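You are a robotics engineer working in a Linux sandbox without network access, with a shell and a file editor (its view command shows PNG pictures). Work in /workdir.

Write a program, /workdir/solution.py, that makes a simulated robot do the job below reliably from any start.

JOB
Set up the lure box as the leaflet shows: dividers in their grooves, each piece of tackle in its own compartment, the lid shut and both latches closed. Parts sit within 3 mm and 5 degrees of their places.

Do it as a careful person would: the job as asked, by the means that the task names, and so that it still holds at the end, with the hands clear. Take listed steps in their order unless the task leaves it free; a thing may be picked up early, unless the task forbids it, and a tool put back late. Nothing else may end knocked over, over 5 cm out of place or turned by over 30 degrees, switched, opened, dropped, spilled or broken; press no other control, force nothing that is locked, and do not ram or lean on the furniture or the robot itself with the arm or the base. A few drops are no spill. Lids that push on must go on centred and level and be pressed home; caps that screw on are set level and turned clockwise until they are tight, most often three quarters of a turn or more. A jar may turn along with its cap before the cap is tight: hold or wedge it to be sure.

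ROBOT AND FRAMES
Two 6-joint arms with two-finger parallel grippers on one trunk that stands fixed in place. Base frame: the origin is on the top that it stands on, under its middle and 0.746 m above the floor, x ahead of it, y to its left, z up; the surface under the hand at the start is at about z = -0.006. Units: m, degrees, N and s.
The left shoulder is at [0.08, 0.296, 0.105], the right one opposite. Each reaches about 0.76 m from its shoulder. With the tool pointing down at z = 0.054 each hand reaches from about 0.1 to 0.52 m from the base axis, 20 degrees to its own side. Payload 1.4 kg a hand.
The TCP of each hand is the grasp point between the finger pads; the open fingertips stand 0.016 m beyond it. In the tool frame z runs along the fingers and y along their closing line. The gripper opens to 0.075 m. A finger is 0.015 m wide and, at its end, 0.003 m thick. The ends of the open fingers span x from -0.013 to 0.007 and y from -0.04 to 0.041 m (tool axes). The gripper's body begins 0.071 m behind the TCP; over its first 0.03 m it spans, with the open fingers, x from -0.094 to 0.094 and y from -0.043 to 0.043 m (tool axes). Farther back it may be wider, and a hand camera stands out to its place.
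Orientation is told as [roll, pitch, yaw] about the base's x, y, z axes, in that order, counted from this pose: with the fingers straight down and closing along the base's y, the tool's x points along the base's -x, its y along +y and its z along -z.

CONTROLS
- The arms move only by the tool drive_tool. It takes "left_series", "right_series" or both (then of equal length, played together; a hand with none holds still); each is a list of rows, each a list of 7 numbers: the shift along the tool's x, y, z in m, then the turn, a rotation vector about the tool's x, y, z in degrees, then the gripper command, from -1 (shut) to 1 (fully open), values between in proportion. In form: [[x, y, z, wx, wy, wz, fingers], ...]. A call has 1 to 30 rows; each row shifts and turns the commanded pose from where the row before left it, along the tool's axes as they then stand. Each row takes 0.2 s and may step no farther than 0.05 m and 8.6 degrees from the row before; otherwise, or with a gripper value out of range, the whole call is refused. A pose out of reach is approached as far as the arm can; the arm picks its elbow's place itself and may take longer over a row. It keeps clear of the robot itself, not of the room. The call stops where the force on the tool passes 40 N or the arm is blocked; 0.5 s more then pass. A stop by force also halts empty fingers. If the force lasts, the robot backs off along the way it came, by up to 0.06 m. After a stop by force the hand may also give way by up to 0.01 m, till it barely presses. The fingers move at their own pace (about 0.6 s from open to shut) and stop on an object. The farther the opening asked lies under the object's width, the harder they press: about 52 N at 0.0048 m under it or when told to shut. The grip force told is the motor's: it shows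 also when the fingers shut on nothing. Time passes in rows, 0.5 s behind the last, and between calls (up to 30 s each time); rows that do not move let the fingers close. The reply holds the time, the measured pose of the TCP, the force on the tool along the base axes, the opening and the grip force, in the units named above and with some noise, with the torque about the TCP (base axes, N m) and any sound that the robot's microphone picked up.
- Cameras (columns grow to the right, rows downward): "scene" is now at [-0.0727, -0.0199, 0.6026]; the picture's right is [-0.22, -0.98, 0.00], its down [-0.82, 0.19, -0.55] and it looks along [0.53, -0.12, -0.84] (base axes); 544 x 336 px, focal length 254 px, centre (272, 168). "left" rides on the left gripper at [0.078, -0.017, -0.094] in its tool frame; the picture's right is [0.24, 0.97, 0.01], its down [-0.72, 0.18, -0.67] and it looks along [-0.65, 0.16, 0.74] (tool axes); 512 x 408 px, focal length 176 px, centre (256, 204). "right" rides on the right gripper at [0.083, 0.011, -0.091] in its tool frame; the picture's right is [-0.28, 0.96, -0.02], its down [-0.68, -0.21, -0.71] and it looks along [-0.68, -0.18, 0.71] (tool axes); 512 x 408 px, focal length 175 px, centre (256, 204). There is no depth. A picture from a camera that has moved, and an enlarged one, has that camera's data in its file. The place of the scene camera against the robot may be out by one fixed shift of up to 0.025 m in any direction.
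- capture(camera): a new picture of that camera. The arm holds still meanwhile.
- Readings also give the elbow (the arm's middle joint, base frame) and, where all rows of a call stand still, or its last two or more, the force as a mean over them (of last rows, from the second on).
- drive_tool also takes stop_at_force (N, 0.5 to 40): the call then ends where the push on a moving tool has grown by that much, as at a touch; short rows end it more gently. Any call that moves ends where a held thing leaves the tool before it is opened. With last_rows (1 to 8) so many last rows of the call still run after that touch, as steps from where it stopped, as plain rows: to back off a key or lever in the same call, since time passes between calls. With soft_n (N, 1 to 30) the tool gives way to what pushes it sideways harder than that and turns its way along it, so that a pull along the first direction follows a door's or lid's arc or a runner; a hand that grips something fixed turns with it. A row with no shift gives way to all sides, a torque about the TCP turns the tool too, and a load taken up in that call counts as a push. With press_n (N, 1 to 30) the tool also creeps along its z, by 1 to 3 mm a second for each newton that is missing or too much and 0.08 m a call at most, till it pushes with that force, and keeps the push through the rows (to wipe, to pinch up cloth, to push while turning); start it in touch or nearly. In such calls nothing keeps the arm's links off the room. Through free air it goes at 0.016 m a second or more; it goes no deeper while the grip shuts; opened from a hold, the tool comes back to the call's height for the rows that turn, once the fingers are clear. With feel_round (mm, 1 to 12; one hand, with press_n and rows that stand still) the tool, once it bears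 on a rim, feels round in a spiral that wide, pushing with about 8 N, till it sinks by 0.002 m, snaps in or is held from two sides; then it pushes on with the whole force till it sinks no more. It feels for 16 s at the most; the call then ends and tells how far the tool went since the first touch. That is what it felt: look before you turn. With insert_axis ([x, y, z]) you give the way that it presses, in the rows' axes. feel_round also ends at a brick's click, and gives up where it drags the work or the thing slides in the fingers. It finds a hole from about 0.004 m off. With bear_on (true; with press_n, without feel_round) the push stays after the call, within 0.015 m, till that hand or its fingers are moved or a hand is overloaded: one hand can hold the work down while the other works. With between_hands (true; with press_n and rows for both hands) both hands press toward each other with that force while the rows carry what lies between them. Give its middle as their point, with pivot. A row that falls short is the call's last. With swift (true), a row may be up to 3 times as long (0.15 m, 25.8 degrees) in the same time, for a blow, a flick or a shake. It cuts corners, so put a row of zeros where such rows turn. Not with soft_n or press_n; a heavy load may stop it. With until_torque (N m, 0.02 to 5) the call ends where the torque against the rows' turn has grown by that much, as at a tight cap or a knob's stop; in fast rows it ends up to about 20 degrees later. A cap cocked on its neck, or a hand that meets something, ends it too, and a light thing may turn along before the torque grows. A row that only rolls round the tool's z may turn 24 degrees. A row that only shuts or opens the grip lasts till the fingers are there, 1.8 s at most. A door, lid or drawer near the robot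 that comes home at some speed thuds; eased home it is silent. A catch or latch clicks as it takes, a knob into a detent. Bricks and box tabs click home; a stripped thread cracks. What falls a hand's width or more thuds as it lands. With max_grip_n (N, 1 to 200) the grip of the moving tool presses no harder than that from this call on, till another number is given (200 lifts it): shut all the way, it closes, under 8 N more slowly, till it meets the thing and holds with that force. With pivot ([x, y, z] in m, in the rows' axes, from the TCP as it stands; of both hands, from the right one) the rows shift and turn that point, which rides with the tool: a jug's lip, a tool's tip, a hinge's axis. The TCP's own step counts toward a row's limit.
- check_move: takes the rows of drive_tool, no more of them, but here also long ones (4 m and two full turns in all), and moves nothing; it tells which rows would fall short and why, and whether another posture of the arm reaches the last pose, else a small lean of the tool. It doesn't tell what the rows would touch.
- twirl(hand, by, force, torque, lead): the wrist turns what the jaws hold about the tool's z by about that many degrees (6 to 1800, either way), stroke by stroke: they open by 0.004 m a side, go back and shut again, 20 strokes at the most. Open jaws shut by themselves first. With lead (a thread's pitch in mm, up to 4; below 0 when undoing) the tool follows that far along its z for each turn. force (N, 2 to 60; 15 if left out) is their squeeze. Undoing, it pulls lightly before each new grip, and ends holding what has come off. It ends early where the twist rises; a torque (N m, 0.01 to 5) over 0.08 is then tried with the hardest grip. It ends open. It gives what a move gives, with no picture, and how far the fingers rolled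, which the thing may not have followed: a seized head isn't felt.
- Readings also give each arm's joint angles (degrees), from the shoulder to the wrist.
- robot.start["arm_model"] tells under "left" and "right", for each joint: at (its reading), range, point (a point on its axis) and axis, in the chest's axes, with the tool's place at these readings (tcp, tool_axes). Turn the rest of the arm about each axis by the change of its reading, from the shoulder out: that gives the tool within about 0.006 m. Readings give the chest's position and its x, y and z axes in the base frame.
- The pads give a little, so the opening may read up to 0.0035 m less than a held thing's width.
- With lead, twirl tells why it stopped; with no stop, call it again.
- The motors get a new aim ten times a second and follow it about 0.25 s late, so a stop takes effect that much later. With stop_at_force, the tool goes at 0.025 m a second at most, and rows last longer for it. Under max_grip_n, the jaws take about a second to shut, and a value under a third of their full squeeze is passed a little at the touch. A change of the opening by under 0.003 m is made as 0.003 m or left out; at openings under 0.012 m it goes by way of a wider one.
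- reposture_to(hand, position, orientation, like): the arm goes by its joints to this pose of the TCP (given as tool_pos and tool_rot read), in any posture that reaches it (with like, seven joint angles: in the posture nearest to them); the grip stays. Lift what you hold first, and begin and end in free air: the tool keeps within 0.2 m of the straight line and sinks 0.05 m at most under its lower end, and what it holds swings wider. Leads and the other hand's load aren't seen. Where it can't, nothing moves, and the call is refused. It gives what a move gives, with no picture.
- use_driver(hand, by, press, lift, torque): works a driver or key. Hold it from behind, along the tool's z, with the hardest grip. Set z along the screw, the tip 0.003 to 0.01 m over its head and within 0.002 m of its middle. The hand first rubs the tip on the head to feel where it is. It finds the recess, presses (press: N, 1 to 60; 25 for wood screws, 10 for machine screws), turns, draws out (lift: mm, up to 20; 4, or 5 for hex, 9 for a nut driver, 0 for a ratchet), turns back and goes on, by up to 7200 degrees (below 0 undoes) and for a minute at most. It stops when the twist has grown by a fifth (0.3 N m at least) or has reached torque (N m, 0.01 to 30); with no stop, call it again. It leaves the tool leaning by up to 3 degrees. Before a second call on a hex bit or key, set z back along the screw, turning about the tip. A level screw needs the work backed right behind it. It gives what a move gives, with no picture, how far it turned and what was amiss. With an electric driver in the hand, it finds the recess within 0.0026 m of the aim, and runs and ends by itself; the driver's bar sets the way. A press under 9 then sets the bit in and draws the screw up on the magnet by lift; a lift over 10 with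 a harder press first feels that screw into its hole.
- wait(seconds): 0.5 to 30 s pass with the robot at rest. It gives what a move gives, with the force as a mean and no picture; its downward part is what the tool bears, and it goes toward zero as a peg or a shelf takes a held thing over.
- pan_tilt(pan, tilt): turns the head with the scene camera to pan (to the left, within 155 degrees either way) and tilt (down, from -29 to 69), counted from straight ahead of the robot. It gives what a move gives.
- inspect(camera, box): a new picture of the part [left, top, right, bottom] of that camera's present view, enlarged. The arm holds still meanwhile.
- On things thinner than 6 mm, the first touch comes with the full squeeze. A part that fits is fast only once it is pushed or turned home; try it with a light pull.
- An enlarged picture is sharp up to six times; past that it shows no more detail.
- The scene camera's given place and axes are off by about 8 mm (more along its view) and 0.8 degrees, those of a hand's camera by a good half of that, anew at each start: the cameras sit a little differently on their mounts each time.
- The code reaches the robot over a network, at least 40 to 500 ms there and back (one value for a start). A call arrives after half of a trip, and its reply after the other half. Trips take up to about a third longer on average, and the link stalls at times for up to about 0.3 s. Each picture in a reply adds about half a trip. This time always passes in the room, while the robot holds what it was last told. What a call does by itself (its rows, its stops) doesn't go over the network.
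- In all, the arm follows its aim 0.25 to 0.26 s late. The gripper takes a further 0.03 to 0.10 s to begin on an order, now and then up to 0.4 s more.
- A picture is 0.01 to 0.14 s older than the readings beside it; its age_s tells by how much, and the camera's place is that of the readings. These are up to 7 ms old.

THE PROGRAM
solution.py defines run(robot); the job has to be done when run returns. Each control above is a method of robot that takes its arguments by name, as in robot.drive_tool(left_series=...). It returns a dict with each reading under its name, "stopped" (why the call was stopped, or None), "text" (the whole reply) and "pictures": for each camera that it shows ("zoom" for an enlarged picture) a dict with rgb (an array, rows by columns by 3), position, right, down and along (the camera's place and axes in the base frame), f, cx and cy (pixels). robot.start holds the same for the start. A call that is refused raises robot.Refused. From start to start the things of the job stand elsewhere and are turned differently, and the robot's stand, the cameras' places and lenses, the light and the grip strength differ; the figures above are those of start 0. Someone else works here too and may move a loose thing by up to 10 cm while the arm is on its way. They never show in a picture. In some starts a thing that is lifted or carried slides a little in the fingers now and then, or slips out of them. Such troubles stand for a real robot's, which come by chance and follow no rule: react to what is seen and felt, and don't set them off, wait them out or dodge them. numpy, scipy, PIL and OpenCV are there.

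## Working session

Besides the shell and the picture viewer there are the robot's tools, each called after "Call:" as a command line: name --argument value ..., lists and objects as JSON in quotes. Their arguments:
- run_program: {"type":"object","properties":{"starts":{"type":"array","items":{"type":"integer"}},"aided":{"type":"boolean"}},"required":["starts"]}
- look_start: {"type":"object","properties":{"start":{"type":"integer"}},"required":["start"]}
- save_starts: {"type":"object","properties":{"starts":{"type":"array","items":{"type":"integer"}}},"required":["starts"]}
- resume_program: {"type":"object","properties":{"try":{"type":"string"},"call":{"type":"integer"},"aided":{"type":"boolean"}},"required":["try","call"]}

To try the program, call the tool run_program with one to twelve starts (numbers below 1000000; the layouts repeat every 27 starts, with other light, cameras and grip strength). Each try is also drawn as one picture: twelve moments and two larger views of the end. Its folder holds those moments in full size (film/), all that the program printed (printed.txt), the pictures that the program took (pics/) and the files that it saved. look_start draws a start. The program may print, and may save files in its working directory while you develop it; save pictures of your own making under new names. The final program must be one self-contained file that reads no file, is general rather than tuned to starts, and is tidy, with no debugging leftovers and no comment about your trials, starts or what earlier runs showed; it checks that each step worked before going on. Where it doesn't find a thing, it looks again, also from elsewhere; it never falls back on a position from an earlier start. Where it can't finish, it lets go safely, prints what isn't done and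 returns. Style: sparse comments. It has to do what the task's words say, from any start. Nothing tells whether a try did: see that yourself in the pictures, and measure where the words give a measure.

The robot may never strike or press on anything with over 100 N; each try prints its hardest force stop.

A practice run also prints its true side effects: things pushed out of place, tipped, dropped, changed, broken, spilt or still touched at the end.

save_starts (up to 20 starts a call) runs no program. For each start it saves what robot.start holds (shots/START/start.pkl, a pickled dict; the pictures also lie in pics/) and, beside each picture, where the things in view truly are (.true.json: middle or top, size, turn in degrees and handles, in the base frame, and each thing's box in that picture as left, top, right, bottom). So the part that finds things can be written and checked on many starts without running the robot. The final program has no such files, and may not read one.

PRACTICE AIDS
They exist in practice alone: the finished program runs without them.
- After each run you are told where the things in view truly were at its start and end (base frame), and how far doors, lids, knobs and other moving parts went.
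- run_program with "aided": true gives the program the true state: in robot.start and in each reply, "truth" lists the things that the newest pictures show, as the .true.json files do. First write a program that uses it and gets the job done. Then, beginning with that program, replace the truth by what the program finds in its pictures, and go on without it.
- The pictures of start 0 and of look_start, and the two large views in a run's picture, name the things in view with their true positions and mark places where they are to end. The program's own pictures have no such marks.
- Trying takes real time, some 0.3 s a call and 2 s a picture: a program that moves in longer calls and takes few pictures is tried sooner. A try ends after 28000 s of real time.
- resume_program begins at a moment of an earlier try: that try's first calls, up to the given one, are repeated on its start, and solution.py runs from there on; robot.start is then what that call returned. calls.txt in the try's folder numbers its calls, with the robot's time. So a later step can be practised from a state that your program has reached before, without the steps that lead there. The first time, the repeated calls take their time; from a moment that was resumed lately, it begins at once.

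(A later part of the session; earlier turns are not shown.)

```bash
cd /workdir; wc -l dev/*.py; cat dev/p0_core.py dev/p1_body.py
```

```text
    31 dev/c1.py
    27 dev/c2.py
    25 dev/c3.py
    53 dev/c4.py
    53 dev/c4b.py
    18 dev/c5.py
    34 dev/c6.py
     9 dev/c7.py
    23 dev/c8.py
    22 dev/c9.py
    17 dev/f1.py
     9 dev/f2.py
    22 dev/fake.py
    11 dev/j1.py
    10 dev/j2.py
     9 dev/j3.py
    44 dev/layouts.py
    70 dev/lib.py
    24 dev/logwrap.py
    27 dev/m1.py
    17 dev/m2.py
    12 dev/m3.py
    28 dev/m4.py
    28 dev/m5.py
     7 dev/m6.py
     5 dev/m7.py
    14 dev/m8.py
    14 dev/mont.py
   194 dev/old_p2.py
   161 dev/p0_core.py
    96 dev/p1_body.py
   195 dev/p2_see.py
   131 dev/p3_lines.py
   342 dev/p4_rig.py
   194 dev/p5_find.py
   170 dev/p6_scene.py
   110 dev/p7_job.py
    38 dev/probe2.py
    39 dev/r2.py
    29 dev/r3.py
    56 dev/r4.py
    18 dev/r5.py
    20 dev/r6.py
    82 dev/r7.py
    31 dev/r8.py
    23 dev/rd.py
    14 dev/truth.py
  2606 total
"""Stocks the lure box as its leaflet shows, then shuts the lid and both latches."""
import copy
import itertools
import re

import cv2
import numpy as np
from scipy import ndimage
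from scipy.optimize import least_squares
from scipy.spatial.transform import Rotation

rad, deg, norm = np.radians, np.degrees, np.linalg.norm
UP = np.array([0.0, 0.0, 1.0])
DOWN = np.diag([-1.0, 1.0, -1.0])


# ---------------------------------------------------------------- geometry

def rot(v):
    return cv2.Rodrigues(np.asarray(v, float))[0]


def rotvec(R):
    return Rotation.from_matrix(R).as_rotvec()


def rx(a):
    return rot([rad(a), 0, 0])


def ry(a):
    return rot([0, rad(a), 0])


def rz(a):
    return rot([0, 0, rad(a)])


def unit(v):
    v = np.asarray(v, float)
    return v / (norm(v, axis=-1, keepdims=True) + 1e-12)


def wrap(a, period=360.0):
    return (a + period / 2) % period - period / 2


def pose(p=(0, 0, 0), R=None):
    T = np.eye(4)
    T[:3, 3] = p
    if R is not None:
        T[:3, :3] = R
    return T


def inv(T):
    return pose(-T[:3, :3].T @ T[:3, 3], T[:3, :3].T)


def apply(T, p):
    return np.asarray(p, float) @ T[:3, :3].T + T[:3, 3]


def shifted(T, d):
    return pose(T[:3, 3] + d, T[:3, :3])


def nudged(T, x):
    """T shifted by x[:3] and turned about its own origin by x[3:], both in the outer axes."""
    return pose(T[:3, 3] + x[:3], rot(x[3:6]) @ T[:3, :3])


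def gap(A, B):
    """The nudge that takes A to B."""
    return np.r_[B[:3, 3] - A[:3, 3], rotvec(B[:3, :3] @ A[:3, :3].T)]


def yaw_of(T):
    return deg(np.arctan2(T[1, 0], T[0, 0]))


# ---------------------------------------------------------------- kinematics

ARM_BASE = {'left': np.array([0.06, 0.3, 0.105]), 'right': np.array([0.06, -0.3, 0.105])}
SHOULDER, UPPER, FORE, FORE_BEND, WRIST = 0.02, 0.26403, 0.25225, 13.75, 0.074
FLANGE = np.array([0.044, 0.0, 0.1663])
Q_LOW = np.array([-148.0, -88, 2, -88, -88, -118])
Q_HIGH = np.array([148.0, 118, 175, 88, 88, 118])


def chain(side, q):
    """The tool's pose, and a point on each joint's axis with that axis."""
    Z = rz(q[0])
    out, across = Z[:, 0], Z[:, 1]

    def link(a):
        return np.sin(rad(a)) * out + np.cos(rad(a)) * UP

    shoulder = ARM_BASE[side] + SHOULDER * out
    elbow = shoulder + UPPER * link(q[1])
    wrist = elbow + FORE * link(q[1] + q[2] - FORE_BEND)
    knuckle = wrist + WRIST * link(q[1] + q[2] + q[3])
    R4 = Z @ ry(q[1] + q[2] + q[3])
    R = R4 @ rx(q[4]) @ rz(q[5])
    points = np.array([ARM_BASE[side], shoulder, elbow, wrist, knuckle, knuckle])
    axes = np.array([UP, across, across, across, R4[:, 0], R[:, 2]])
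    return pose(knuckle + R @ FLANGE, R), points, axes


def fk(side, q):
    return chain(side, q)[0]


def ik(side, T):
    """Joint angles for a tool pose, or None where the arm is too short."""
    R = T[:3, :3]
    k = T[:3, 3] - R @ FLANGE - ARM_BASE[side]
    q0 = deg(np.arctan2(k[1], k[0]))
    L = rz(-q0) @ R
    pitch = deg(np.arctan2(L[0, 2], L[2, 2])) % 360
    M = ry(-pitch) @ L
    r = np.hypot(k[0], k[1]) - SHOULDER - WRIST * np.sin(rad(pitch))
    h = k[2] - WRIST * np.cos(rad(pitch))
    c = (r * r + h * h - UPPER ** 2 - FORE ** 2) / (2 * UPPER * FORE)
    if abs(c) > 1:
        return None
    bend = np.arccos(c)
    q1 = deg(np.arctan2(r, h) - np.arctan2(FORE * np.sin(bend), UPPER + FORE * c))
    q2 = deg(bend) + FORE_BEND
    return np.array([q0, q1, q2, pitch - q1 - q2, deg(np.arctan2(-M[1, 2], M[2, 2])),
                     deg(np.arctan2(-M[0, 1], M[0, 0]))])


def read_pose(reply, side):
    a = reply[side + '_tool_rot']
    return pose(reply[side + '_tool_pos'], rz(a[2]) @ ry(a[1]) @ rx(a[0]) @ DOWN)


def jacobian(side, q):
    """The tool's nudge for a degree of each joint."""
    T, points, axes = chain(side, q)
    return rad(np.vstack([np.cross(axes, T[:3, 3] - points).T, axes.T]))


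def read_joints(reply, side):
    """The joint readings, with their rounding evened out by the tool's."""
    q = np.array(reply[side + '_joint angles'])[[0, 1, 3, 4, 5, 6]] - [0, 0, 0, 0, 90, 0]
    if side == 'left':
        q *= [-1, 1, 1, 1, -1, -1]
    weight = 1 / np.array([0.0001] * 3 + [0.001] * 3)
    J = jacobian(side, q) * weight[:, None]
    return q + np.linalg.solve(J.T @ J + np.eye(6) / 0.04 ** 2, J.T @ (weight * gap(fk(side, q), read_pose(reply, side))))


def weight_torques(side, q):
    T, points, axes = chain(side, q)
    middles = np.vstack([(points[1:4] + points[2:5]) / 2, points[4], apply(T, [-0.04, 0, -0.1])])
    weights = 9.81 * np.array([1.2, 1.0, 0.45, 0.4, 0.8]) * (np.arange(1, 6) >= np.arange(6)[:, None])
    lever = weights @ middles - weights.sum(1)[:, None] * points
    return lever[:, 0] * axes[:, 1] - lever[:, 1] * axes[:, 0]


# ---------------------------------------------------------------- solids: blocks, and balls (x, y, z, radius)

def beads(a, b, n):
    return np.linspace(np.array(a, float), np.array(b, float), n)


def moved(T, balls):
    return np.c_[apply(T, balls[:, :3]), balls[:, 3]]


def block(T, lo, hi, rounding=0.0):
    """The span from lo to hi in the frame T; its upright edges may be rounded."""
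    lo, hi = np.array(lo, float), np.array(hi, float)
    return T @ pose((lo + hi) / 2), (hi - lo) / 2, rounding


def drum(T, radius, bottom, top):
    return block(T, [-radius, -radius, bottom], [radius, radius, top], radius)


def around(balls):
    """A block that holds these balls."""
    middle = balls[:, :3].mean(0)
    axes = np.linalg.svd(balls[:, :3] - middle)[2].T
    local = (balls[:, :3] - middle) @ axes
    return block(pose(middle, axes), (local - balls[:, 3:]).min(0), (local + balls[:, 3:]).max(0))


def corners(b):
    return apply(b[0], b[1] * np.array([[i, j, k] for i in (-1, 1) for j in (-1, 1) for k in (-1, 1)]))


class Solids:
    def __init__(self, blocks):
        self.blocks = list(blocks)
        self.T, self.half, self.rounding = (np.array([b[k] for b in blocks]) for k in range(3))

    def distances(self, P, pick=slice(None)):
        T, half, r = self.T[pick], self.half[pick], self.rounding[pick, None]
        d = np.abs((P[None] - T[:, None, :3, 3]) @ T[:, :3, :3]) - half[:, None]
        x, y, z = d[..., 0] + r, d[..., 1] + r, d[..., 2]
        flat = np.hypot(np.maximum(x, 0), np.maximum(y, 0)) + np.minimum(np.maximum(x, y), 0) - r
        return np.hypot(np.maximum(flat, 0), np.maximum(z, 0)) + np.minimum(np.maximum(flat, z), 0)

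    def clearance(self, balls, most=0.05):
        """The least distance to any of the balls, counted up to most."""
        middle = balls[:, :3].mean(0)
        size = (norm(balls[:, :3] - middle, axis=1) + balls[:, 3]).max()
        near = self.distances(middle[None])[:, 0] < size + most
        return min(most, (self.distances(balls[:, :3], near) - balls[:, 3]).min()) if near.any() else most


# ---------------------------------------------------------------- the robot's body

OPEN, TIP = 0.075, 0.0163


def finger_balls():
    """One finger, its pad in the plane y = 0: a triangle that thickens towards the hand."""
    z, back, front, thick = np.array([[-60, -50, -40, -20, -10, 0, 16], [-94, -66, -50, -33, -27, -20, -5],
                                      [12.5, 11.7, 11, 9.4, 8.7, 8, 6], [23, 22, 18, 10.5, 6.5, 4.3, 2.4]]) / 1000
    rows = []
    for h in np.array([15, 11, 7, 3, -1, -5, -10, -15, -21, -28, -37, -48]) / 1000:
        r = np.interp(h, z, thick) / 2
        rows.append(beads([np.interp(h, z, back) + r, r, h, r], [np.interp(h, z, front) - r, r, h, r], 3 + int(h < 5)))
    return np.vstack(rows)


FINGER = finger_balls()
HEEL = beads([-0.088, 0.012, -0.069, 0.012], [0.002, 0.012, -0.069, 0.012], 6)
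PALM = np.array([[x, y, -0.086, 0.018] for x in (-0.081, -0.056, -0.032, -0.007) for y in (-0.029, 0, 0.029)])
BARREL = beads([-0.044, 0, -0.115, 0.032], [-0.044, 0, -0.19, 0.032], 4)
STALK = {side: np.vstack([beads([0, 0, -0.125, 0.012], [0.09, y, -0.107, 0.012], 5), [0.09, y, -0.105, 0.026]])
         for side, y in (('left', -0.016), ('right', 0.016))}
MAST = [drum(pose(), 0.053, -0.02, 0.04), drum(pose(), 0.042, 0, 0.095), drum(pose([0, 0, 0.08], ry(-19.5)), 0.02, 0, 0.48)]
FRAME = MAST + [block(pose(p * [1, 1, 0]), [-0.042, -0.107, -0.02], [0.039, 0.107, 0.009]) for p in ARM_BASE.values()] + [
    drum(pose(p * [1, 1, 0]), 0.04, 0, 0.13) for p in ARM_BASE.values()]


def hand_parts(side, width):
    finger, heel, flip = FINGER + [0, width / 2, 0, 0], HEEL + [0, width / 2, 0, 0], [1, -1, 1, 1]
    return [finger, finger * flip, heel, heel * flip, PALM, BARREL, STALK[side]]


def link_parts(side, q):
    """The tool's pose, and the wrist, forearm and upper arm."""
    T, (_, shoulder, elbow, wrist, knuckle, _), axes = chain(side, q)
    crook = elbow + 0.06 * rot(rad(FORE_BEND - 90) * axes[1]) @ unit(wrist - elbow)
    joint = np.array([[*wrist, 0.045], [*knuckle, 0.04], [*(knuckle - 0.06 * axes[4]), 0.042]])
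    return T, [joint, beads([*crook, 0.05], [*wrist, 0.036], 7), beads([*shoulder, 0.042], [*elbow, 0.048], 7)]


def body_parts(side, q, width):
    T, links = link_parts(side, q)
    return [moved(T, part) for part in hand_parts(side, width)] + links
```

```bash
cd /workdir; cat dev/p2_see.py dev/p3_lines.py
```

```text
# ---------------------------------------------------------------- pictures and edge fitting

def camera_pose(pic):
    U, _, V = np.linalg.svd(np.array([pic['right'], pic['down'], pic['along']]).T)
    return pose(pic['position'], U @ V)


def sample(image, uv):
    uv = np.asarray(uv, np.float32)
    flat = uv.reshape(-1, 2)
    n = len(flat)
    grid = np.resize(flat, (n // 1024 + 1, 1024, 2)) if n > 1024 else np.resize(flat, (1, n + 1, 2))
    out = cv2.remap(image, grid, None, cv2.INTER_LINEAR, borderMode=cv2.BORDER_REPLICATE)
    return out.reshape(-1, *image.shape[2:])[:n].reshape(uv.shape[:-1] + image.shape[2:])


class View:
    """A picture, the best guess of its camera's pose, and a mask of what hides the scene."""

    def __init__(self, pic, T):
        self.rgb = np.asarray(pic['rgb'], np.float32)
        self.grey = cv2.cvtColor(self.rgb, cv2.COLOR_RGB2GRAY)
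        self.logs = np.log(cv2.GaussianBlur(self.rgb, (0, 0), 0.6) + 40)
        self.f, self.c, self.T = pic['f'], np.array([pic['cx'], pic['cy']]) - 0.5, T
        self.size = np.array(self.grey.shape[::-1])
        self.hidden, self.layers, self.white = np.zeros(self.grey.shape, np.uint8), {}, None

    def pixels(self, C):
        return self.c + self.f * C[..., :2] / np.maximum(C[..., 2:], 1e-3)

    def project(self, P):
        return self.pixels(apply(inv(self.T), P))

    def rays(self, uv):
        xy = (np.asarray(uv, float) - self.c) / self.f
        return unit(np.concatenate([xy, np.ones_like(xy[..., :1])], -1)) @ self.T[:3, :3].T

    def on_level(self, uv, z):
        d = self.rays(uv)
        return self.T[:3, 3] + d * (z - self.T[2, 3]) / np.minimum(d[..., 2:], -1e-3)

    def inside(self, uv, margin=0):
        return ((uv >= margin) & (uv <= self.size - 1 - margin)).all(-1)

    def shows(self, uv, margin=0):
        return self.inside(uv, margin) & (sample(self.hidden, uv) == 0)

    def paint(self, mask, points, grow=0.0):
        """Fills the outline of a convex solid given by points or balls."""
        points = np.asarray(points, float)
        C = apply(inv(self.T), points[:, :3])
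        radius = grow + (points[:, 3] if points.shape[1] > 3 else np.zeros(len(C)))
        if radius.any():
            C = (C[:, None] + radius[:, None, None] * STAR).reshape(-1, 3)
        front = C[:, 2] > 0.01
        if not front.any():
            return mask
        if not front.all():
            a, b = C[front][::max(1, front.sum() // 24), None], C[~front][None, ::max(1, (~front).sum() // 24)]
            cut = a + (b - a) * (a[..., 2:] - 0.01) / (a[..., 2:] - b[..., 2:])
            C = np.vstack([C[front], cut.reshape(-1, 3)])
        hull = cv2.convexHull(np.clip(self.pixels(C), -3e4, 3e4).astype(np.float32))
        return cv2.fillConvexPoly(mask, np.round(hull).astype(np.int32), 255)

    def hide(self, points, grow=0.0):
        self.paint(self.hidden, points, grow)


STAR = unit([[i, j, k] for i in (-1, 0, 1) for j in (-1, 0, 1) for k in (-1, 0, 1) if i or j or k])


def outline_pixels(view, C, N):
    """Pixels and picture normals of outline points C whose surface normals are N (camera axes)."""
    return view.pixels(C), unit(N[..., :2])


def find_edges(view, image, uv, normal, reach, least):
    """Along each normal, the offset at which the image rises most steeply, and whether it does."""
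    steps = np.arange(-reach - 3, reach + 3.01, 0.5)
    along = normal[:, ::-1] * [1, -1]
    line = uv[:, None] + steps[:, None] * normal[:, None]
    profile = sum(sample(image, line + k * along[:, None]) for k in (-1.5, 0, 1.5)) / 3
    slope = ndimage.gaussian_filter1d(profile, 1.8, axis=1, order=1, mode='nearest') * 2
    peak = np.zeros_like(slope)
    middle = slope[:, 5:-5]
    peak[:, 5:-5] = middle * (middle >= slope[:, 4:-6]) * (middle > slope[:, 6:-4])
    k = np.clip((peak * (1 - 0.5 * (steps / (reach + 3)) ** 2)).argmax(1), 1, len(steps) - 2)
    i = np.arange(len(k))
    a, b, c = slope[i, k - 1], slope[i, k], slope[i, k + 1]
    offset = steps[k] + 0.25 * np.clip((a - c) / np.minimum(a - 2 * b + c, -1e-9), -1, 1)
    return offset, (peak[i, k] > least) & view.shows(uv + offset[:, None] * normal, 2)


def descend(residual, x, sigma, centre=None, rounds=4, soft=None):
    """Least squares with a Gaussian prior; residuals beyond soft count less. Returns x and its covariance."""
    x, sigma = np.array(x, float), np.asarray(sigma, float)
    centre = np.zeros_like(x) if centre is None else centre
    for _ in range(rounds):
        r = residual(x)
        J = np.array([(residual(x + d) - r) / 1e-4 for d in np.diag(sigma * 1e-4)]).T
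        w = np.ones_like(r) if soft is None else 1 / (1 + (r / soft) ** 2) ** 2
        cov = np.linalg.inv(J.T @ (J * w[:, None]) + np.eye(len(x)))
        x -= sigma * (cov @ (J.T @ (w * r) + (x - centre) / sigma))
    return x, cov * np.outer(sigma, sigma)


class Trace:
    """One outline in one view. place(x) is the model's pose in the camera; outline(eye) gives its points and normals."""

    def __init__(self, view, image, least, place, outline):
        self.view, self.image, self.least, self.place, self.outline = view, image, least, place, outline

    def points(self, x):
        M = self.place(x)
        P, N = self.outline(inv(M)[:3, 3])
        C = apply(M, P)
        uv, normal = outline_pixels(self.view, C, N @ M[:3, :3].T)
        keep = (C[:, 2] > 0.02) & self.view.shows(uv, 3)
        return P[keep], uv[keep], normal[keep], C[keep, 2]

    def match(self, x, reach):
        P, uv, normal, depth = self.points(x)
        self.tried = len(P)
        self.scale = self.view.f / np.median(depth) if len(P) else 1.0
        offset, good = find_edges(self.view, self.image, uv, normal, max(1.5, reach * self.scale), self.least)
        self.P, self.normal, self.uv = P[good], normal[good], (uv + offset[:, None] * normal)[good]
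        self.noise = np.hypot(0.35, 0.00015 * self.scale)

    def residual(self, x):
        return ((self.view.pixels(apply(self.place(x), self.P)) - self.uv) * self.normal).sum(1) / self.noise


def fit(traces, sigma, reach, x=None):
    """Draws outlines onto the edges within reach (m). Returns x, its covariance and the share that fits."""
    x = np.zeros(len(sigma)) if x is None else x
    for k in (1, 0.6, 0.35, 0.2, 0.1):
        for t in traces:
            t.match(x, max(reach * k, 0.0008))
        soft = np.concatenate([np.full(len(t.P), max(2.5, 0.7 * reach * k * t.scale / t.noise)) for t in traces])
        x, cov = descend(lambda y: np.concatenate([t.residual(y) for t in traces]), x, sigma, rounds=3, soft=soft)
    hits = sum((np.abs(t.residual(x)) < 2.5).sum() for t in traces)
    return x, cov, hits / max(12, sum(t.tried for t in traces))


def search(trace, sigma, spread, tries=400):
    """A coarse start for fit: the x at which the image rises across most of the outline."""
    rng = np.random.default_rng(0)
    sigma = np.asarray(sigma, float)
    best = np.zeros((1, len(sigma)))
    for k in (1.0, 0.5, 0.25, 0.12):
        P, _, normal, depth = trace.points(best[0])
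        if len(P) < 8:
            break
        d = max(1.5, spread * k * trace.view.f / np.median(depth))
        image = cv2.GaussianBlur(trace.image, (0, 0), d / 2)
        X = np.vstack([best, best[rng.integers(len(best), size=tries)] + rng.normal(size=(tries, len(sigma))) * sigma * k])
        uv = trace.view.pixels(np.array([apply(trace.place(x), P) for x in X]))
        rise = np.tanh((sample(image, uv + d * normal) - sample(image, uv - d * normal)) / (15 * trace.least))
        score = np.where(trace.view.shows(uv), rise, 0.3).mean(1) - 0.002 * ((X / sigma) ** 2).sum(1)
        best = X[np.argsort(-score)[:8]]
    return best[0]


def block_outline(lo, hi, eye, step, bevel=0.0):
    """Points and normals along the silhouette of a block with rounded edges."""
    lo, hi = np.array(lo, float) + bevel, np.array(hi, float) - bevel
    P, N = [np.zeros((0, 3))], [np.zeros((0, 3))]
    for a, b, c in ((0, 1, 2), (1, 2, 0), (2, 0, 1)):
        for sb in (-1, 1):
            for sc in (-1, 1):
                vb, vc = (hi if sb > 0 else lo)[b], (hi if sc > 0 else lo)[c]
                n = int((hi[a] - lo[a]) / step + 0.5)
                if n and ((eye[b] - vb) * sb > 0) != ((eye[c] - vc) * sc > 0):
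                    p, normal = np.zeros((n, 3)), np.zeros(3)
                    p[:, a], p[:, b], p[:, c] = lo[a] + (np.arange(n) + 0.5) / n * (hi[a] - lo[a]), vb, vc
                    normal[b], normal[c] = eye[c] - vc, vb - eye[b]
                    normal = unit(normal) * np.sign(normal[b] * sb + normal[c] * sc)
                    P.append(p + bevel * normal)
                    N.append(np.tile(normal, (n, 1)))
    return np.vstack(P), np.vstack(N)


def behind(P, eye, blocks):
    """Which points have one of the blocks between them and the eye."""
    hit = np.zeros(len(P), bool)
    for T, half, _ in blocks:
        I = inv(T)
        e = apply(I, eye)
        d = apply(I, P) - e + 1e-12
        a, b = (-half - e) / d, (half - e) / d
        near, far = np.minimum(a, b).max(1), np.maximum(a, b).min(1)
        hit |= (near < far) & (near < 1) & (far > 0)
    return hit


# ---------------------------------------------------------------- straight edges

class Band:
    """Parallel straight edges that are searched for together.

    Each edge is (start, end, side, polarity): side points to where the picture is lighter,
    and polarity is how much an edge of the opposite sense still counts.
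    """

    def __init__(self, *edges, blocks=(), weight=1.0, noise=0.00015):
        self.edges, self.blocks, self.weight, self.noise = edges, blocks, weight, noise

    def candidates(self, view, M, reach):
        """The band's two visible ends, their picture normal, and the best (score, end offsets in pixels)."""
        a, b = self.edges[0][:2]
        t = np.linspace(0, 1, int(np.clip(norm(np.subtract(b, a)) / 0.001, 20, 110)))[:, None]
        P = [np.array(e[0]) + t * np.subtract(e[1], e[0]) for e in self.edges]
        C = [apply(M, p) for p in P]
        seen = (C[0][:, 2] > 0.02) & ~behind(P[0], inv(M)[:3, 3], self.blocks)
        for c in C:
            seen &= view.shows(view.pixels(c), 3)
        if seen.sum() < 8:
            return None
        uv, depth = view.pixels(C[0][seen]), C[0][seen, 2]
        length = norm(uv[-1] - uv[0])
        if length < 12:
            return None
        along = (uv[-1] - uv[0]) / length
        normal, s = np.array([along[1], -along[0]]), (uv - uv[0]) @ along / length
        scale = view.f / np.median(depth)
        far = max(1.5, reach * scale)
        step = min(0.5, far / 10)
        n, pad = int(far / step), int(2 / step)
        offsets = np.arange(-n - pad, n + pad + 1) * step
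        score = 0
        for c, (_, _, side, polarity) in zip(C, self.edges):
            here = view.pixels(c[seen])
            sense = np.sign((view.pixels(c[seen][0] + 1e-4 * M[:3, :3] @ side) - here[0]) @ normal)
            line = here[:, None] + offsets[:, None] * normal
            rise = sample(view.logs, line + 0.7 * normal) - sample(view.logs, line - 0.7 * normal)
            rise = ndimage.uniform_filter1d(rise, 5, axis=0, mode='nearest') * sense
            light = rise.mean(2)
            g = np.hypot(np.where(light > 0, light, polarity * light), polarity * 2 * rise.std(2))
            top = ndimage.maximum_filter1d(g, 2 * pad + 1, axis=1) + 1e-6
            score = score + (g / top) ** 2 * top / (top + 0.06) * view.shows(line)
        ends = np.arange(-n, n + 1, 1 + n // 40)
        grid = np.stack(np.meshgrid(ends, ends, indexing='ij'), -1).astype(np.float32)
        votes = sum(cv2.remap(row[None].astype(np.float32), grid @ np.float32([1 - k, k]) + np.float32(n + pad),
                              grid[..., 0] * 0, cv2.INTER_LINEAR) for row, k in zip(score, s))
        peaks = np.argwhere(votes == ndimage.maximum_filter(votes, 5))
        peaks = peaks[np.argsort(-votes[tuple(peaks.T)])[:4]]
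        worth = self.weight * 2.5 * np.sqrt(length * len(s) / (np.ptp(np.flatnonzero(seen)) + 1))
        found = [(votes[tuple(p)] / len(s), ends[p] * step) for p in peaks]
        noise = np.hypot(0.2, self.noise * view.f / depth[[0, -1]])
        return P[0][seen][[0, -1]], normal, noise, worth, found


def fit_bands(sights, sigma, reach, x=None):
    """Fits parameters with the prior sigma (or a covariance) so that bands lie on their edges.

    A sight is (view, place, bands): place(x) is the model's pose in the camera, bands(eye) its edges.
    Returns x, its covariance and the mean strength of the edges (0 to 1).
    """
    prior = np.diag(np.square(sigma)) if np.ndim(sigma) == 1 else sigma
    x, cov, quality = np.zeros(len(prior)) if x is None else x, prior, 0.0
    for far in (reach, max(0.001, reach / 4), 0.0007):
        beam, most = [(0.0, 0.0, -x, prior)], 1e-6
        for view, place, bands in sights:
            M, nearby = place(x), [place(x + d) for d in np.eye(len(x)) * 1e-6]
            for band in bands(inv(M)[:3, 3]):
                result = band.candidates(view, M, far)
                if result is None:
                    continue
                ends, normal, noise, worth, found = result
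                J = np.array([(view.pixels(apply(N, ends)) - view.pixels(apply(M, ends))) @ normal for N in nearby]).T / 1e-6
                most += worth * len(band.edges)
                grown = [(cost - 0.2 * worth * len(band.edges), got, dx, C) for cost, got, dx, C in beam]
                for cost, got, dx, C in beam:
                    S = np.linalg.inv(J @ C @ J.T + np.diag(noise ** 2))
                    K = C @ J.T @ S
                    for score, offset in found:
                        miss = offset - J @ dx
                        grown.append((cost + miss @ S @ miss / 2 - worth * score, got + worth * score,
                                      dx + K @ miss, C - K @ J @ C))
                beam = sorted(grown, key=lambda h: h[0])[:24]
        x, cov, quality = x + beam[0][2], beam[0][3], beam[0][1] / most
    return x, cov, quality


def block_edge(lo, hi, axis, sb, sc, eye, bevel, trim=0.003):
    """One rounded edge of a block as the eye sees it: start, end, outward direction, and which faces show."""
    b, c = (axis + 1) % 3, (axis + 2) % 3
    start, out = np.array(lo, float), np.zeros(3)
    start[b], start[c] = (hi if sb > 0 else lo)[b] - sb * bevel, (hi if sc > 0 else lo)[c] - sc * bevel
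    faces = (eye[b] - start[b]) * sb > 0, (eye[c] - start[c]) * sc > 0
    out[[b, c]] = (eye[c] - start[c], start[b] - eye[b]) if faces[0] != faces[1] else (sb, sc)
    out = unit(out) * np.sign(out[b] * sb + out[c] * sc)
    start += bevel * out
    end = start.copy()
    start[axis], end[axis] = lo[axis] + trim, hi[axis] - trim
    return start, end, out, faces


def top_edge(lo, hi, axis, side, eye, bevel, trim=0.003):
    """A block's top edge along x or y: start, end, outward direction, and whether the side face shows."""
    start, end, out, faces = block_edge(lo, hi, axis, *((side, 1) if axis == 0 else (1, side)), eye, bevel, trim)
    return start, end, (side * np.eye(3)[1 - axis] if faces[axis] else out), faces[axis]


BOX = np.array([0.135, 0.085, 0.045])
WALL, FLOOR, PITCH, ROW = 0.003, 0.003, 0.044, 0.04175


def box_bands(eye):
    lo, hi = BOX * [-1, -1, 0], BOX
    bands = []
    for axis, side in ((0, -1), (1, -1), (1, 1), (0, 1)):
        a, b = lo.copy(), hi.copy()
        (a if side > 0 else b)[1 - axis] = side * (BOX[1 - axis] - WALL)
        *outer, out, faced = top_edge(a, b, axis, side, eye, 0.0008)
        *inner, into, _ = top_edge(a, b, axis, -side, eye, 0.0008)
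        bands.append(Band((*inner, -into, 0.3), (*outer, -out if faced else out, 0.4)))
    middle = [top_edge(lo * [1, 0, 1] - [0, WALL / 2, 0], hi * [1, 0, 1] + [0, WALL / 2, 0], 0, s, eye, 0.0008, 0.005)
              for s in (-1, 1)]
    bands.insert(1, Band(*[(a, b, -out, 0.3) for a, b, out, _ in middle]))
    for axis, side in ((0, -1), (1, -1), (1, 1), (0, 1)):
        if eye[1 - axis] * side > BOX[1 - axis] + 0.1 * eye[2]:
            a, b, out, _ = block_edge(lo, hi, axis, *((side, -1) if axis == 0 else (-1, side)), eye, 0.0005)
            bands.append(Band((a, b, out, 0.2), noise=0.0005))
    return bands
```

```bash
cd /workdir; cat dev/p4_rig.py
```

```text
# ---------------------------------------------------------------- the robot: calibration, arms, cameras

class Trouble(Exception):
    """A step that did not work."""


class Calibration:
    """What is known of the box's pose and of the errors of the joints and cameras, refined picture by picture."""

    BOX, SCENE, ARM = slice(0, 4), slice(4, 13), {'left': slice(13, 28), 'right': slice(28, 43)}
    JITTER = np.array([0.1] * 6 + [0.0003] * 3 + [0.002] * 3)

    def __init__(self, start):
        arm = [1.5] * 6 + [0.12, 0.12, 0.5] + [0.006] * 3 + [0.007] * 3
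        self.cov = np.diag(np.square([0.05, 0.05, 0.007, 0.2] + [0.014] * 3 + [0.006] * 3 + [0.012] * 3 + arm + arm))
        self.x, self.rough_box = np.zeros(len(self.cov)), pose([0, 0, -0.006])
        self.mount = {side: inv(fk(side, read_joints(start, side))) @ camera_pose(start['pictures'][side])
                      for side in ARM_BASE}

    def box(self, x=None):
        b = (self.x if x is None else x)[self.BOX]
        return nudged(self.rough_box, [b[0], b[1], b[2], 0, 0, b[3]])

    def joint_errors(self, side, torques, x=None):
        a = (self.x if x is None else x)[self.ARM[side]]
        return a[:6] + np.r_[0, a[6:9], 0, 0] * torques + np.array([0, 0, 0, 0.18, 0.1, 0]) * np.tanh(torques / 0.1)

    def hand_camera(self, side, x=None):
        return nudged(self.mount[side], (self.x if x is None else x)[self.ARM[side]][9:])

    def camera(self, view, x=None, jitter=np.zeros(12)):
        x = self.x if x is None else x
        if view.camera == 'scene':
            s = x[self.SCENE]
            return nudged(shifted(view.told, s[:3]) @ nudged(pose(), s[3:]), jitter[6:])
        q = view.q + self.joint_errors(view.camera, view.torques, x) + jitter[:6]
        return nudged(fk(view.camera, q) @ self.hand_camera(view.camera, x), jitter[6:])

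    def loosen_box(self, shift, turn):
        self.cov[self.BOX, self.BOX] += np.diag(np.square([shift, shift, 0, rad(turn)]))

    def learn(self, view, place, bands, reach, least):
        """Takes in one picture of a known shape; place(x, jitter) is its pose in the camera."""
        n = len(self.x)
        prior = np.diag(np.r_[np.zeros(n), self.JITTER ** 2])
        prior[:n, :n] = self.cov
        step, cov, quality = fit_bands([(view, lambda y: place(self.x + y[:n], y[n:]), bands)], prior, reach)
        if quality > least:
            self.x, self.cov = self.x + step[:n], cov[:n, :n]
            view.T = self.camera(view, jitter=step[n:])
        return quality

    def learn_box(self, view, bands, reach, least=0.4):
        return self.learn(view, lambda x, jitter: inv(self.camera(view, x, jitter)) @ self.box(x), bands, reach, least)


class Space:
    """Where one arm is free to be, with its fingers opened to width and a load (balls in the tool's frame).

    Fingers and load may come nearer to the table, at the height floor, by dip.
    """

    frame = Solids(FRAME)

    def __init__(self, side, blocks, floor, width, load=None, dip=0.0):
        self.side, self.solids = side, Solids(blocks)
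        parts = hand_parts(side, width)
        tips = np.vstack(parts[:2] + ([] if load is None else [load]))
        self.hand = np.vstack([tips] + parts[2:4] + [p + [0, 0, 0, 0.002] for p in parts[4:]])
        self.floor = floor - dip * (np.arange(len(self.hand) + 3) < len(tips))

    def gaps(self, q):
        """The least distances to the room and to the robot itself."""
        T, (wrist, forearm, upper) = link_parts(self.side, q)
        hand = np.vstack([moved(T, self.hand), wrist + [0, 0, 0, 0.005]])
        room = min((hand[:, 2] - hand[:, 3] - self.floor).min(), self.solids.clearance(hand))
        if room < -0.003:
            return room, 0.0
        a, d = upper[0, :3], upper[-1, :3] - upper[0, :3]
        nearest = a + np.clip((hand[:, :3] - a) @ d / (d @ d), 0, 1)[:, None] * d
        return (min(room, self.solids.clearance(np.vstack([forearm, upper[1:]])) - 0.005),
                min((norm(hand[:, :3] - nearest, axis=1) - hand[:, 3]).min() - 0.038, self.frame.clearance(hand),
                    self.frame.clearance(forearm)))

    def clearance(self, q):
        room, own = self.gaps(q)
        return min(room, own - 0.004)

    def passes(self, a, b, need):
        """Whether the straight way between two joint settings keeps need(q) clear."""
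        length, s = np.abs(b - a) @ [0.01, 0.01, 0.008, 0.005, 0.004, 0.0025] + 1e-9, 0.0
        while s < length:
            q = a + (b - a) * s / length
            room = self.clearance(q)
            if room < need(q):
                return False
            s += max(0.008, room)
        return True

    def route(self, a, b, margin=0.02):
        """Joint waypoints from a to b, or None. Near its ends the way may be as tight as they are."""
        ends = [(q, fk(self.side, q), self.clearance(q) - 0.002) for q in (a, b)]

        def need(q):
            p = fk(self.side, q)[:3, 3]
            return min(margin, *(room + 0.15 * norm(p - T[:3, 3]) for _, T, room in ends))

        if self.passes(a, b, need):
            return [a, b]
        rng = np.random.default_rng(1)
        trees = [[(a, None)], [(b, None)]]
        low = np.array([min(a[0], b[0]) - 25, -50, 40, 0, -50, -115])
        high = np.array([max(a[0], b[0]) + 25, 60, 130, 86, 50, 115])
        for turn in range(500):
            goal, tips = np.clip(rng.uniform(low, high), Q_LOW + 4, Q_HIGH - 4), [None, None]
            for k in (turn % 2, 1 - turn % 2):
                node = min(trees[k], key=lambda n: np.abs(n[0] - goal) @ [2, 2, 2, 1, 1, 0.5])
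                while node[0] is not goal:
                    d = goal - node[0]
                    q = goal if np.abs(d).max() <= 15 else node[0] + d * 15 / np.abs(d).max()
                    if not self.passes(q, node[0], need):
                        break
                    node = (q, node)
                    trees[k].append(node)
                tips[k], goal = node, node[0]
            if tips[0][0] is tips[1][0]:
                halves = [[], []]
                for half, node in zip(halves, tips):
                    while node:
                        half.append(node[0])
                        node = node[1]
                return self.shortened(halves[0][::-1] + halves[1][1:], need, rng)
        return None

    def shortened(self, way, need, rng):
        for _ in range(25):
            i, j = np.sort(rng.integers(len(way), size=2))
            if j > i + 1 and self.passes(way[i], way[j], need):
                way[i:j + 1] = np.linspace(way[i], way[j], j - i + 1)
        return way


class Arm:
    """One arm. Poses and joint angles are true ones; the errors of the readings and the friction are made up for."""

    PLAY = np.array([0.18, 0.05, 0.0, 0.03, 0.08, 0.05])

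    def __init__(self, rig, side):
        self.rig, self.side = rig, side
        self.command = read_pose(rig.reply, side)
        self.read = read_joints(rig.reply, side)
        self.aim, self.links, self.sense = self.read.copy(), self.read.copy(), np.zeros(6)
        self.extra_lead, self.opening = np.zeros((3, 6)), OPEN
        self.update()

    def update(self):
        reply = self.rig.reply
        self.read, self.width = read_joints(reply, self.side), reply[self.side + '_gripper_width']
        self.links = np.clip(self.links, self.read - self.PLAY, self.read + self.PLAY)
        self.torques = weight_torques(self.side, self.read)

    @property
    def q(self):
        return self.links + self.rig.known.joint_errors(self.side, self.torques)

    @property
    def T(self):
        return fk(self.side, self.q)

    def solve(self, T, margin=1.0):
        q = ik(self.side, T)
        if q is None:
            return None
        read = q - self.rig.known.joint_errors(self.side, np.array([0, 8, 5.5, 0.1, 0, 0]))
        return q if (read > Q_LOW + margin).all() and (read < Q_HIGH - margin).all() and read[2] > 21 + margin else None

    def aim_for(self, q, sense):
        """The joint command under which the arm, coming in these senses, rests at q."""
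        torques = weight_torques(self.side, q)
        friction = np.array([0.4, 0.3, 0.2, 0.6, 0.5, 0.55]) + np.array([0, 0.1, 0.12, 0.35, 0.5, 0]) * np.abs(torques)
        sag = np.array([0, 0.02, 0.02, 0.3, 0.55, 0]) * torques
        return (q - self.rig.known.joint_errors(self.side, torques) + sense * (friction + self.PLAY) - sag +
                self.extra_lead[sense.astype(int), range(6)])

    def rows(self, poses):
        steps = [inv(A) @ B for A, B in zip([self.command] + poses, poses)]
        return [np.r_[D[:3, 3], deg(rotvec(D[:3, :3])), 2 * self.opening / OPEN - 1].tolist() for D in steps]

    def allows(self, way):
        """Whether the robot's own guard lets the arm go through these joint settings."""
        poses = [fk(self.side, self.aim_for(b, np.sign(b - a))) for a, b in zip([self.q] + way, way)]
        return 'fall short' not in self.rig.call('check_move', **{self.side + '_series': self.rows(poses[-30:])})['text']

    def send(self, aims, step=0.04, rest=1, **options):
        """Drives through joint commands. Returns why the call was stopped, or None."""
        poses, last, before = [], self.aim, self.command
        for aim in aims:
            aim = np.clip(aim, np.maximum(Q_LOW + 0.1, [-180, -180, 18, -180, -180, -180]), Q_HIGH - 0.1)
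            for n in range(1, 400):
                part = [fk(self.side, q) for q in np.linspace(last, aim, n + 1)[1:]]
                moves = np.array([gap(A, B) for A, B in zip([before] + part, part)])
                if norm(moves[:, :3], axis=1).max() < step and deg(norm(moves[:, 3:], axis=1)).max() < min(8.3, step * 300):
                    break
            poses, last, before = poses + part, aim, part[-1]
        poses += [before] * rest
        for first in range(0, len(poses), 30):
            batch = poses[first:first + 30]
            rows = self.rows(batch)
            reply = self.rig.call('drive_tool', **{self.side + '_series': rows}, **options)
            short = re.search(r'as far as the arm can: rows? (\d+)', reply['text'])
            if reply['stopped']:
                self.command, self.aim, self.sense = read_pose(reply, self.side), self.read.copy(), np.zeros(6)
                return reply['stopped']
            if short:
                self.command = batch[int(short.group(1)) - 1]
                aim = ik(self.side, self.command)
                self.aim = self.read.copy() if aim is None else aim
                return 'out of reach'
            self.command = batch[-1]
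        self.aim = last
        return None

    def follow(self, way, step=0.04, **options):
        aims, last = [], self.q
        for q in way:
            going = np.abs(q - last) > 0.06
            self.sense = np.where(going, np.sign(q - last), self.sense)
            last = np.where(going, q, last)
            aims.append(self.aim_for(q, self.sense))
        return self.send(aims, step, **options)

    def line(self, T):
        start = self.T
        move = gap(start, T)
        n = int(max(norm(move[:3]) / 0.008, deg(norm(move[3:])) / 3)) + 1
        way = [self.solve(nudged(start, move * k / n), -3.0) for k in range(1, n + 1)]
        if any(q is None for q in way):
            raise Trouble('a straight move leaves the reach of the arm')
        return way

    def glide(self, T, step=0.01, **options):
        return self.follow(self.line(T), step, **options)

    def settle(self, T, within=0.0007, tries=5):
        """Works off what the friction has left of a move. Returns the distance that remains."""
        for attempt in range(tries + 1):
            miss = gap(self.T, T)
            if attempt == tries or (norm(miss[:3]) < within and norm(miss[3:]) < within * 15):
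                return norm(miss[:3])
            weight = np.array([1, 1, 1, 0.08, 0.08, 0.08])
            J = jacobian(self.side, self.q) * weight[:, None]
            moving = np.ones(6, bool)
            for least in (0.05, 0.1, None):
                turn = np.linalg.solve((J * moving).T @ (J * moving) + np.eye(6) * 0.0004 ** 2, (J * moving).T @ (weight * miss))
                if least:
                    moving &= np.abs(turn) > least
            sense = np.where(moving, np.sign(turn), self.sense)
            aim = np.where(sense == self.sense, self.aim + turn, self.aim_for(self.q + turn, sense) - 0.15 * sense)
            self.sense = sense
            if self.send([aim]):
                return norm(gap(self.T, T)[:3])

    def set_fingers(self, opening, force=None):
        self.opening = float(np.clip(opening, 0, OPEN))
        self.send([], rest=1, **({} if force is None else {'max_grip_n': force}))
        for _ in range(3):
            before = self.width
            if abs(before - self.opening) < 0.001:
                break
            self.send([], rest=2)
            if abs(self.width - before) < 0.0005:
                break


class Rig:
    def __init__(self, robot):
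        self.robot, self.reply = robot, robot.start
        self.known = Calibration(robot.start)
        self.arms = {side: Arm(self, side) for side in ('right', 'left')}
        self.lenses = dict(robot.start['pictures'])
        self.sounds = []

    def call(self, name, **arguments):
        reply = getattr(self.robot, name)(**arguments)
        if reply.get('heard'):
            self.sounds.append(str(reply['heard']))
        if 'right_tool_pos' in reply:
            self.reply = reply
            for arm in self.arms.values():
                arm.update()
        return reply

    def view(self, camera, pic, white=None):
        view = View(pic, None)
        view.camera, view.told = camera, camera_pose(pic)
        if camera != 'scene':
            view.q, view.torques = self.arms[camera].links, self.arms[camera].torques
        view.T = self.known.camera(view)
        for side, arm in self.arms.items():
            for k, part in enumerate(body_parts(side, arm.q, arm.width)):
                if side != camera or k != 6:
                    view.hide(part, 0.002 if side == camera and k < 6 else 0.008)
        for solid in FRAME:
            view.hide(corners(solid))
        view.white = table_colour(view) if white is None else white
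        return view

    def wide(self, camera):
        self.lenses[camera] = self.call('capture', camera=camera)['pictures'][camera]
        return self.view(camera, self.lenses[camera])

    def turn_head(self, pan, tilt):
        self.call('pan_tilt', pan=float(np.clip(pan, -150, 150)), tilt=float(np.clip(tilt, 0, 68)))
        return self.wide('scene')

    def close_up(self, whole, points, tiles=1):
        """An enlarged picture of these points in the latest wide view, put together from up to so many tiles."""
        left, top, w, h = cv2.boundingRect(whole.paint(np.zeros_like(whole.hidden), points))
        span, middle = np.array([w, h]), np.array([left + w / 2, top + h / 2])
        grids = [np.array([i, j]) for i in (1, 2, 3) for j in (1, 2, 3) if i * j <= tiles]
        grid = min(grids, key=lambda g: max(1 / 6, ((span / g + 2) / whole.size).max()) * g.prod() ** 0.15)
        share = max(((span / grid + 2) / whole.size).max(), 1 / 6)
        if min(w, h) < 2 or share > 0.85:
            return whole
        size = np.round(whole.size * share).astype(int)
        total = np.minimum((size - 2) * grid + 2, whole.size)
        corner = np.clip(np.round(middle - total / 2), 0, whole.size - total).astype(int)
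        mosaic = None
        for i, j in np.ndindex(*grid):
            at = corner + (total - size) * [i, j] // np.maximum(grid - 1, 1)
            tile = self.call('inspect', camera=whole.camera, box=np.r_[at, at + size].tolist())['pictures']['zoom']
            gain = (whole.rgb[at[1]:at[1] + size[1], at[0]:at[0] + size[0]].mean((0, 1)) + 1) / (np.mean(tile['rgb'], (0, 1)) + 1)
            if mosaic is None:
                shape = tuple((total * tile['f'] / whole.f).astype(int))
                mosaic = dict(tile, rgb=np.zeros(shape[::-1] + (3,), np.float32))
            A = np.float32([[1, 0, mosaic['cx'] - tile['cx']], [0, 1, mosaic['cy'] - tile['cy']]])
            here = cv2.warpAffine(np.ones(tile['rgb'].shape[:2], np.float32), A, shape) > 0.01
            mosaic['rgb'][here] = cv2.warpAffine(np.float32(tile['rgb'] * gain), A, shape, borderMode=cv2.BORDER_REPLICATE)[here]
        view = self.view(whole.camera, mosaic, whole.white)
        view.T = whole.T
        return view
```

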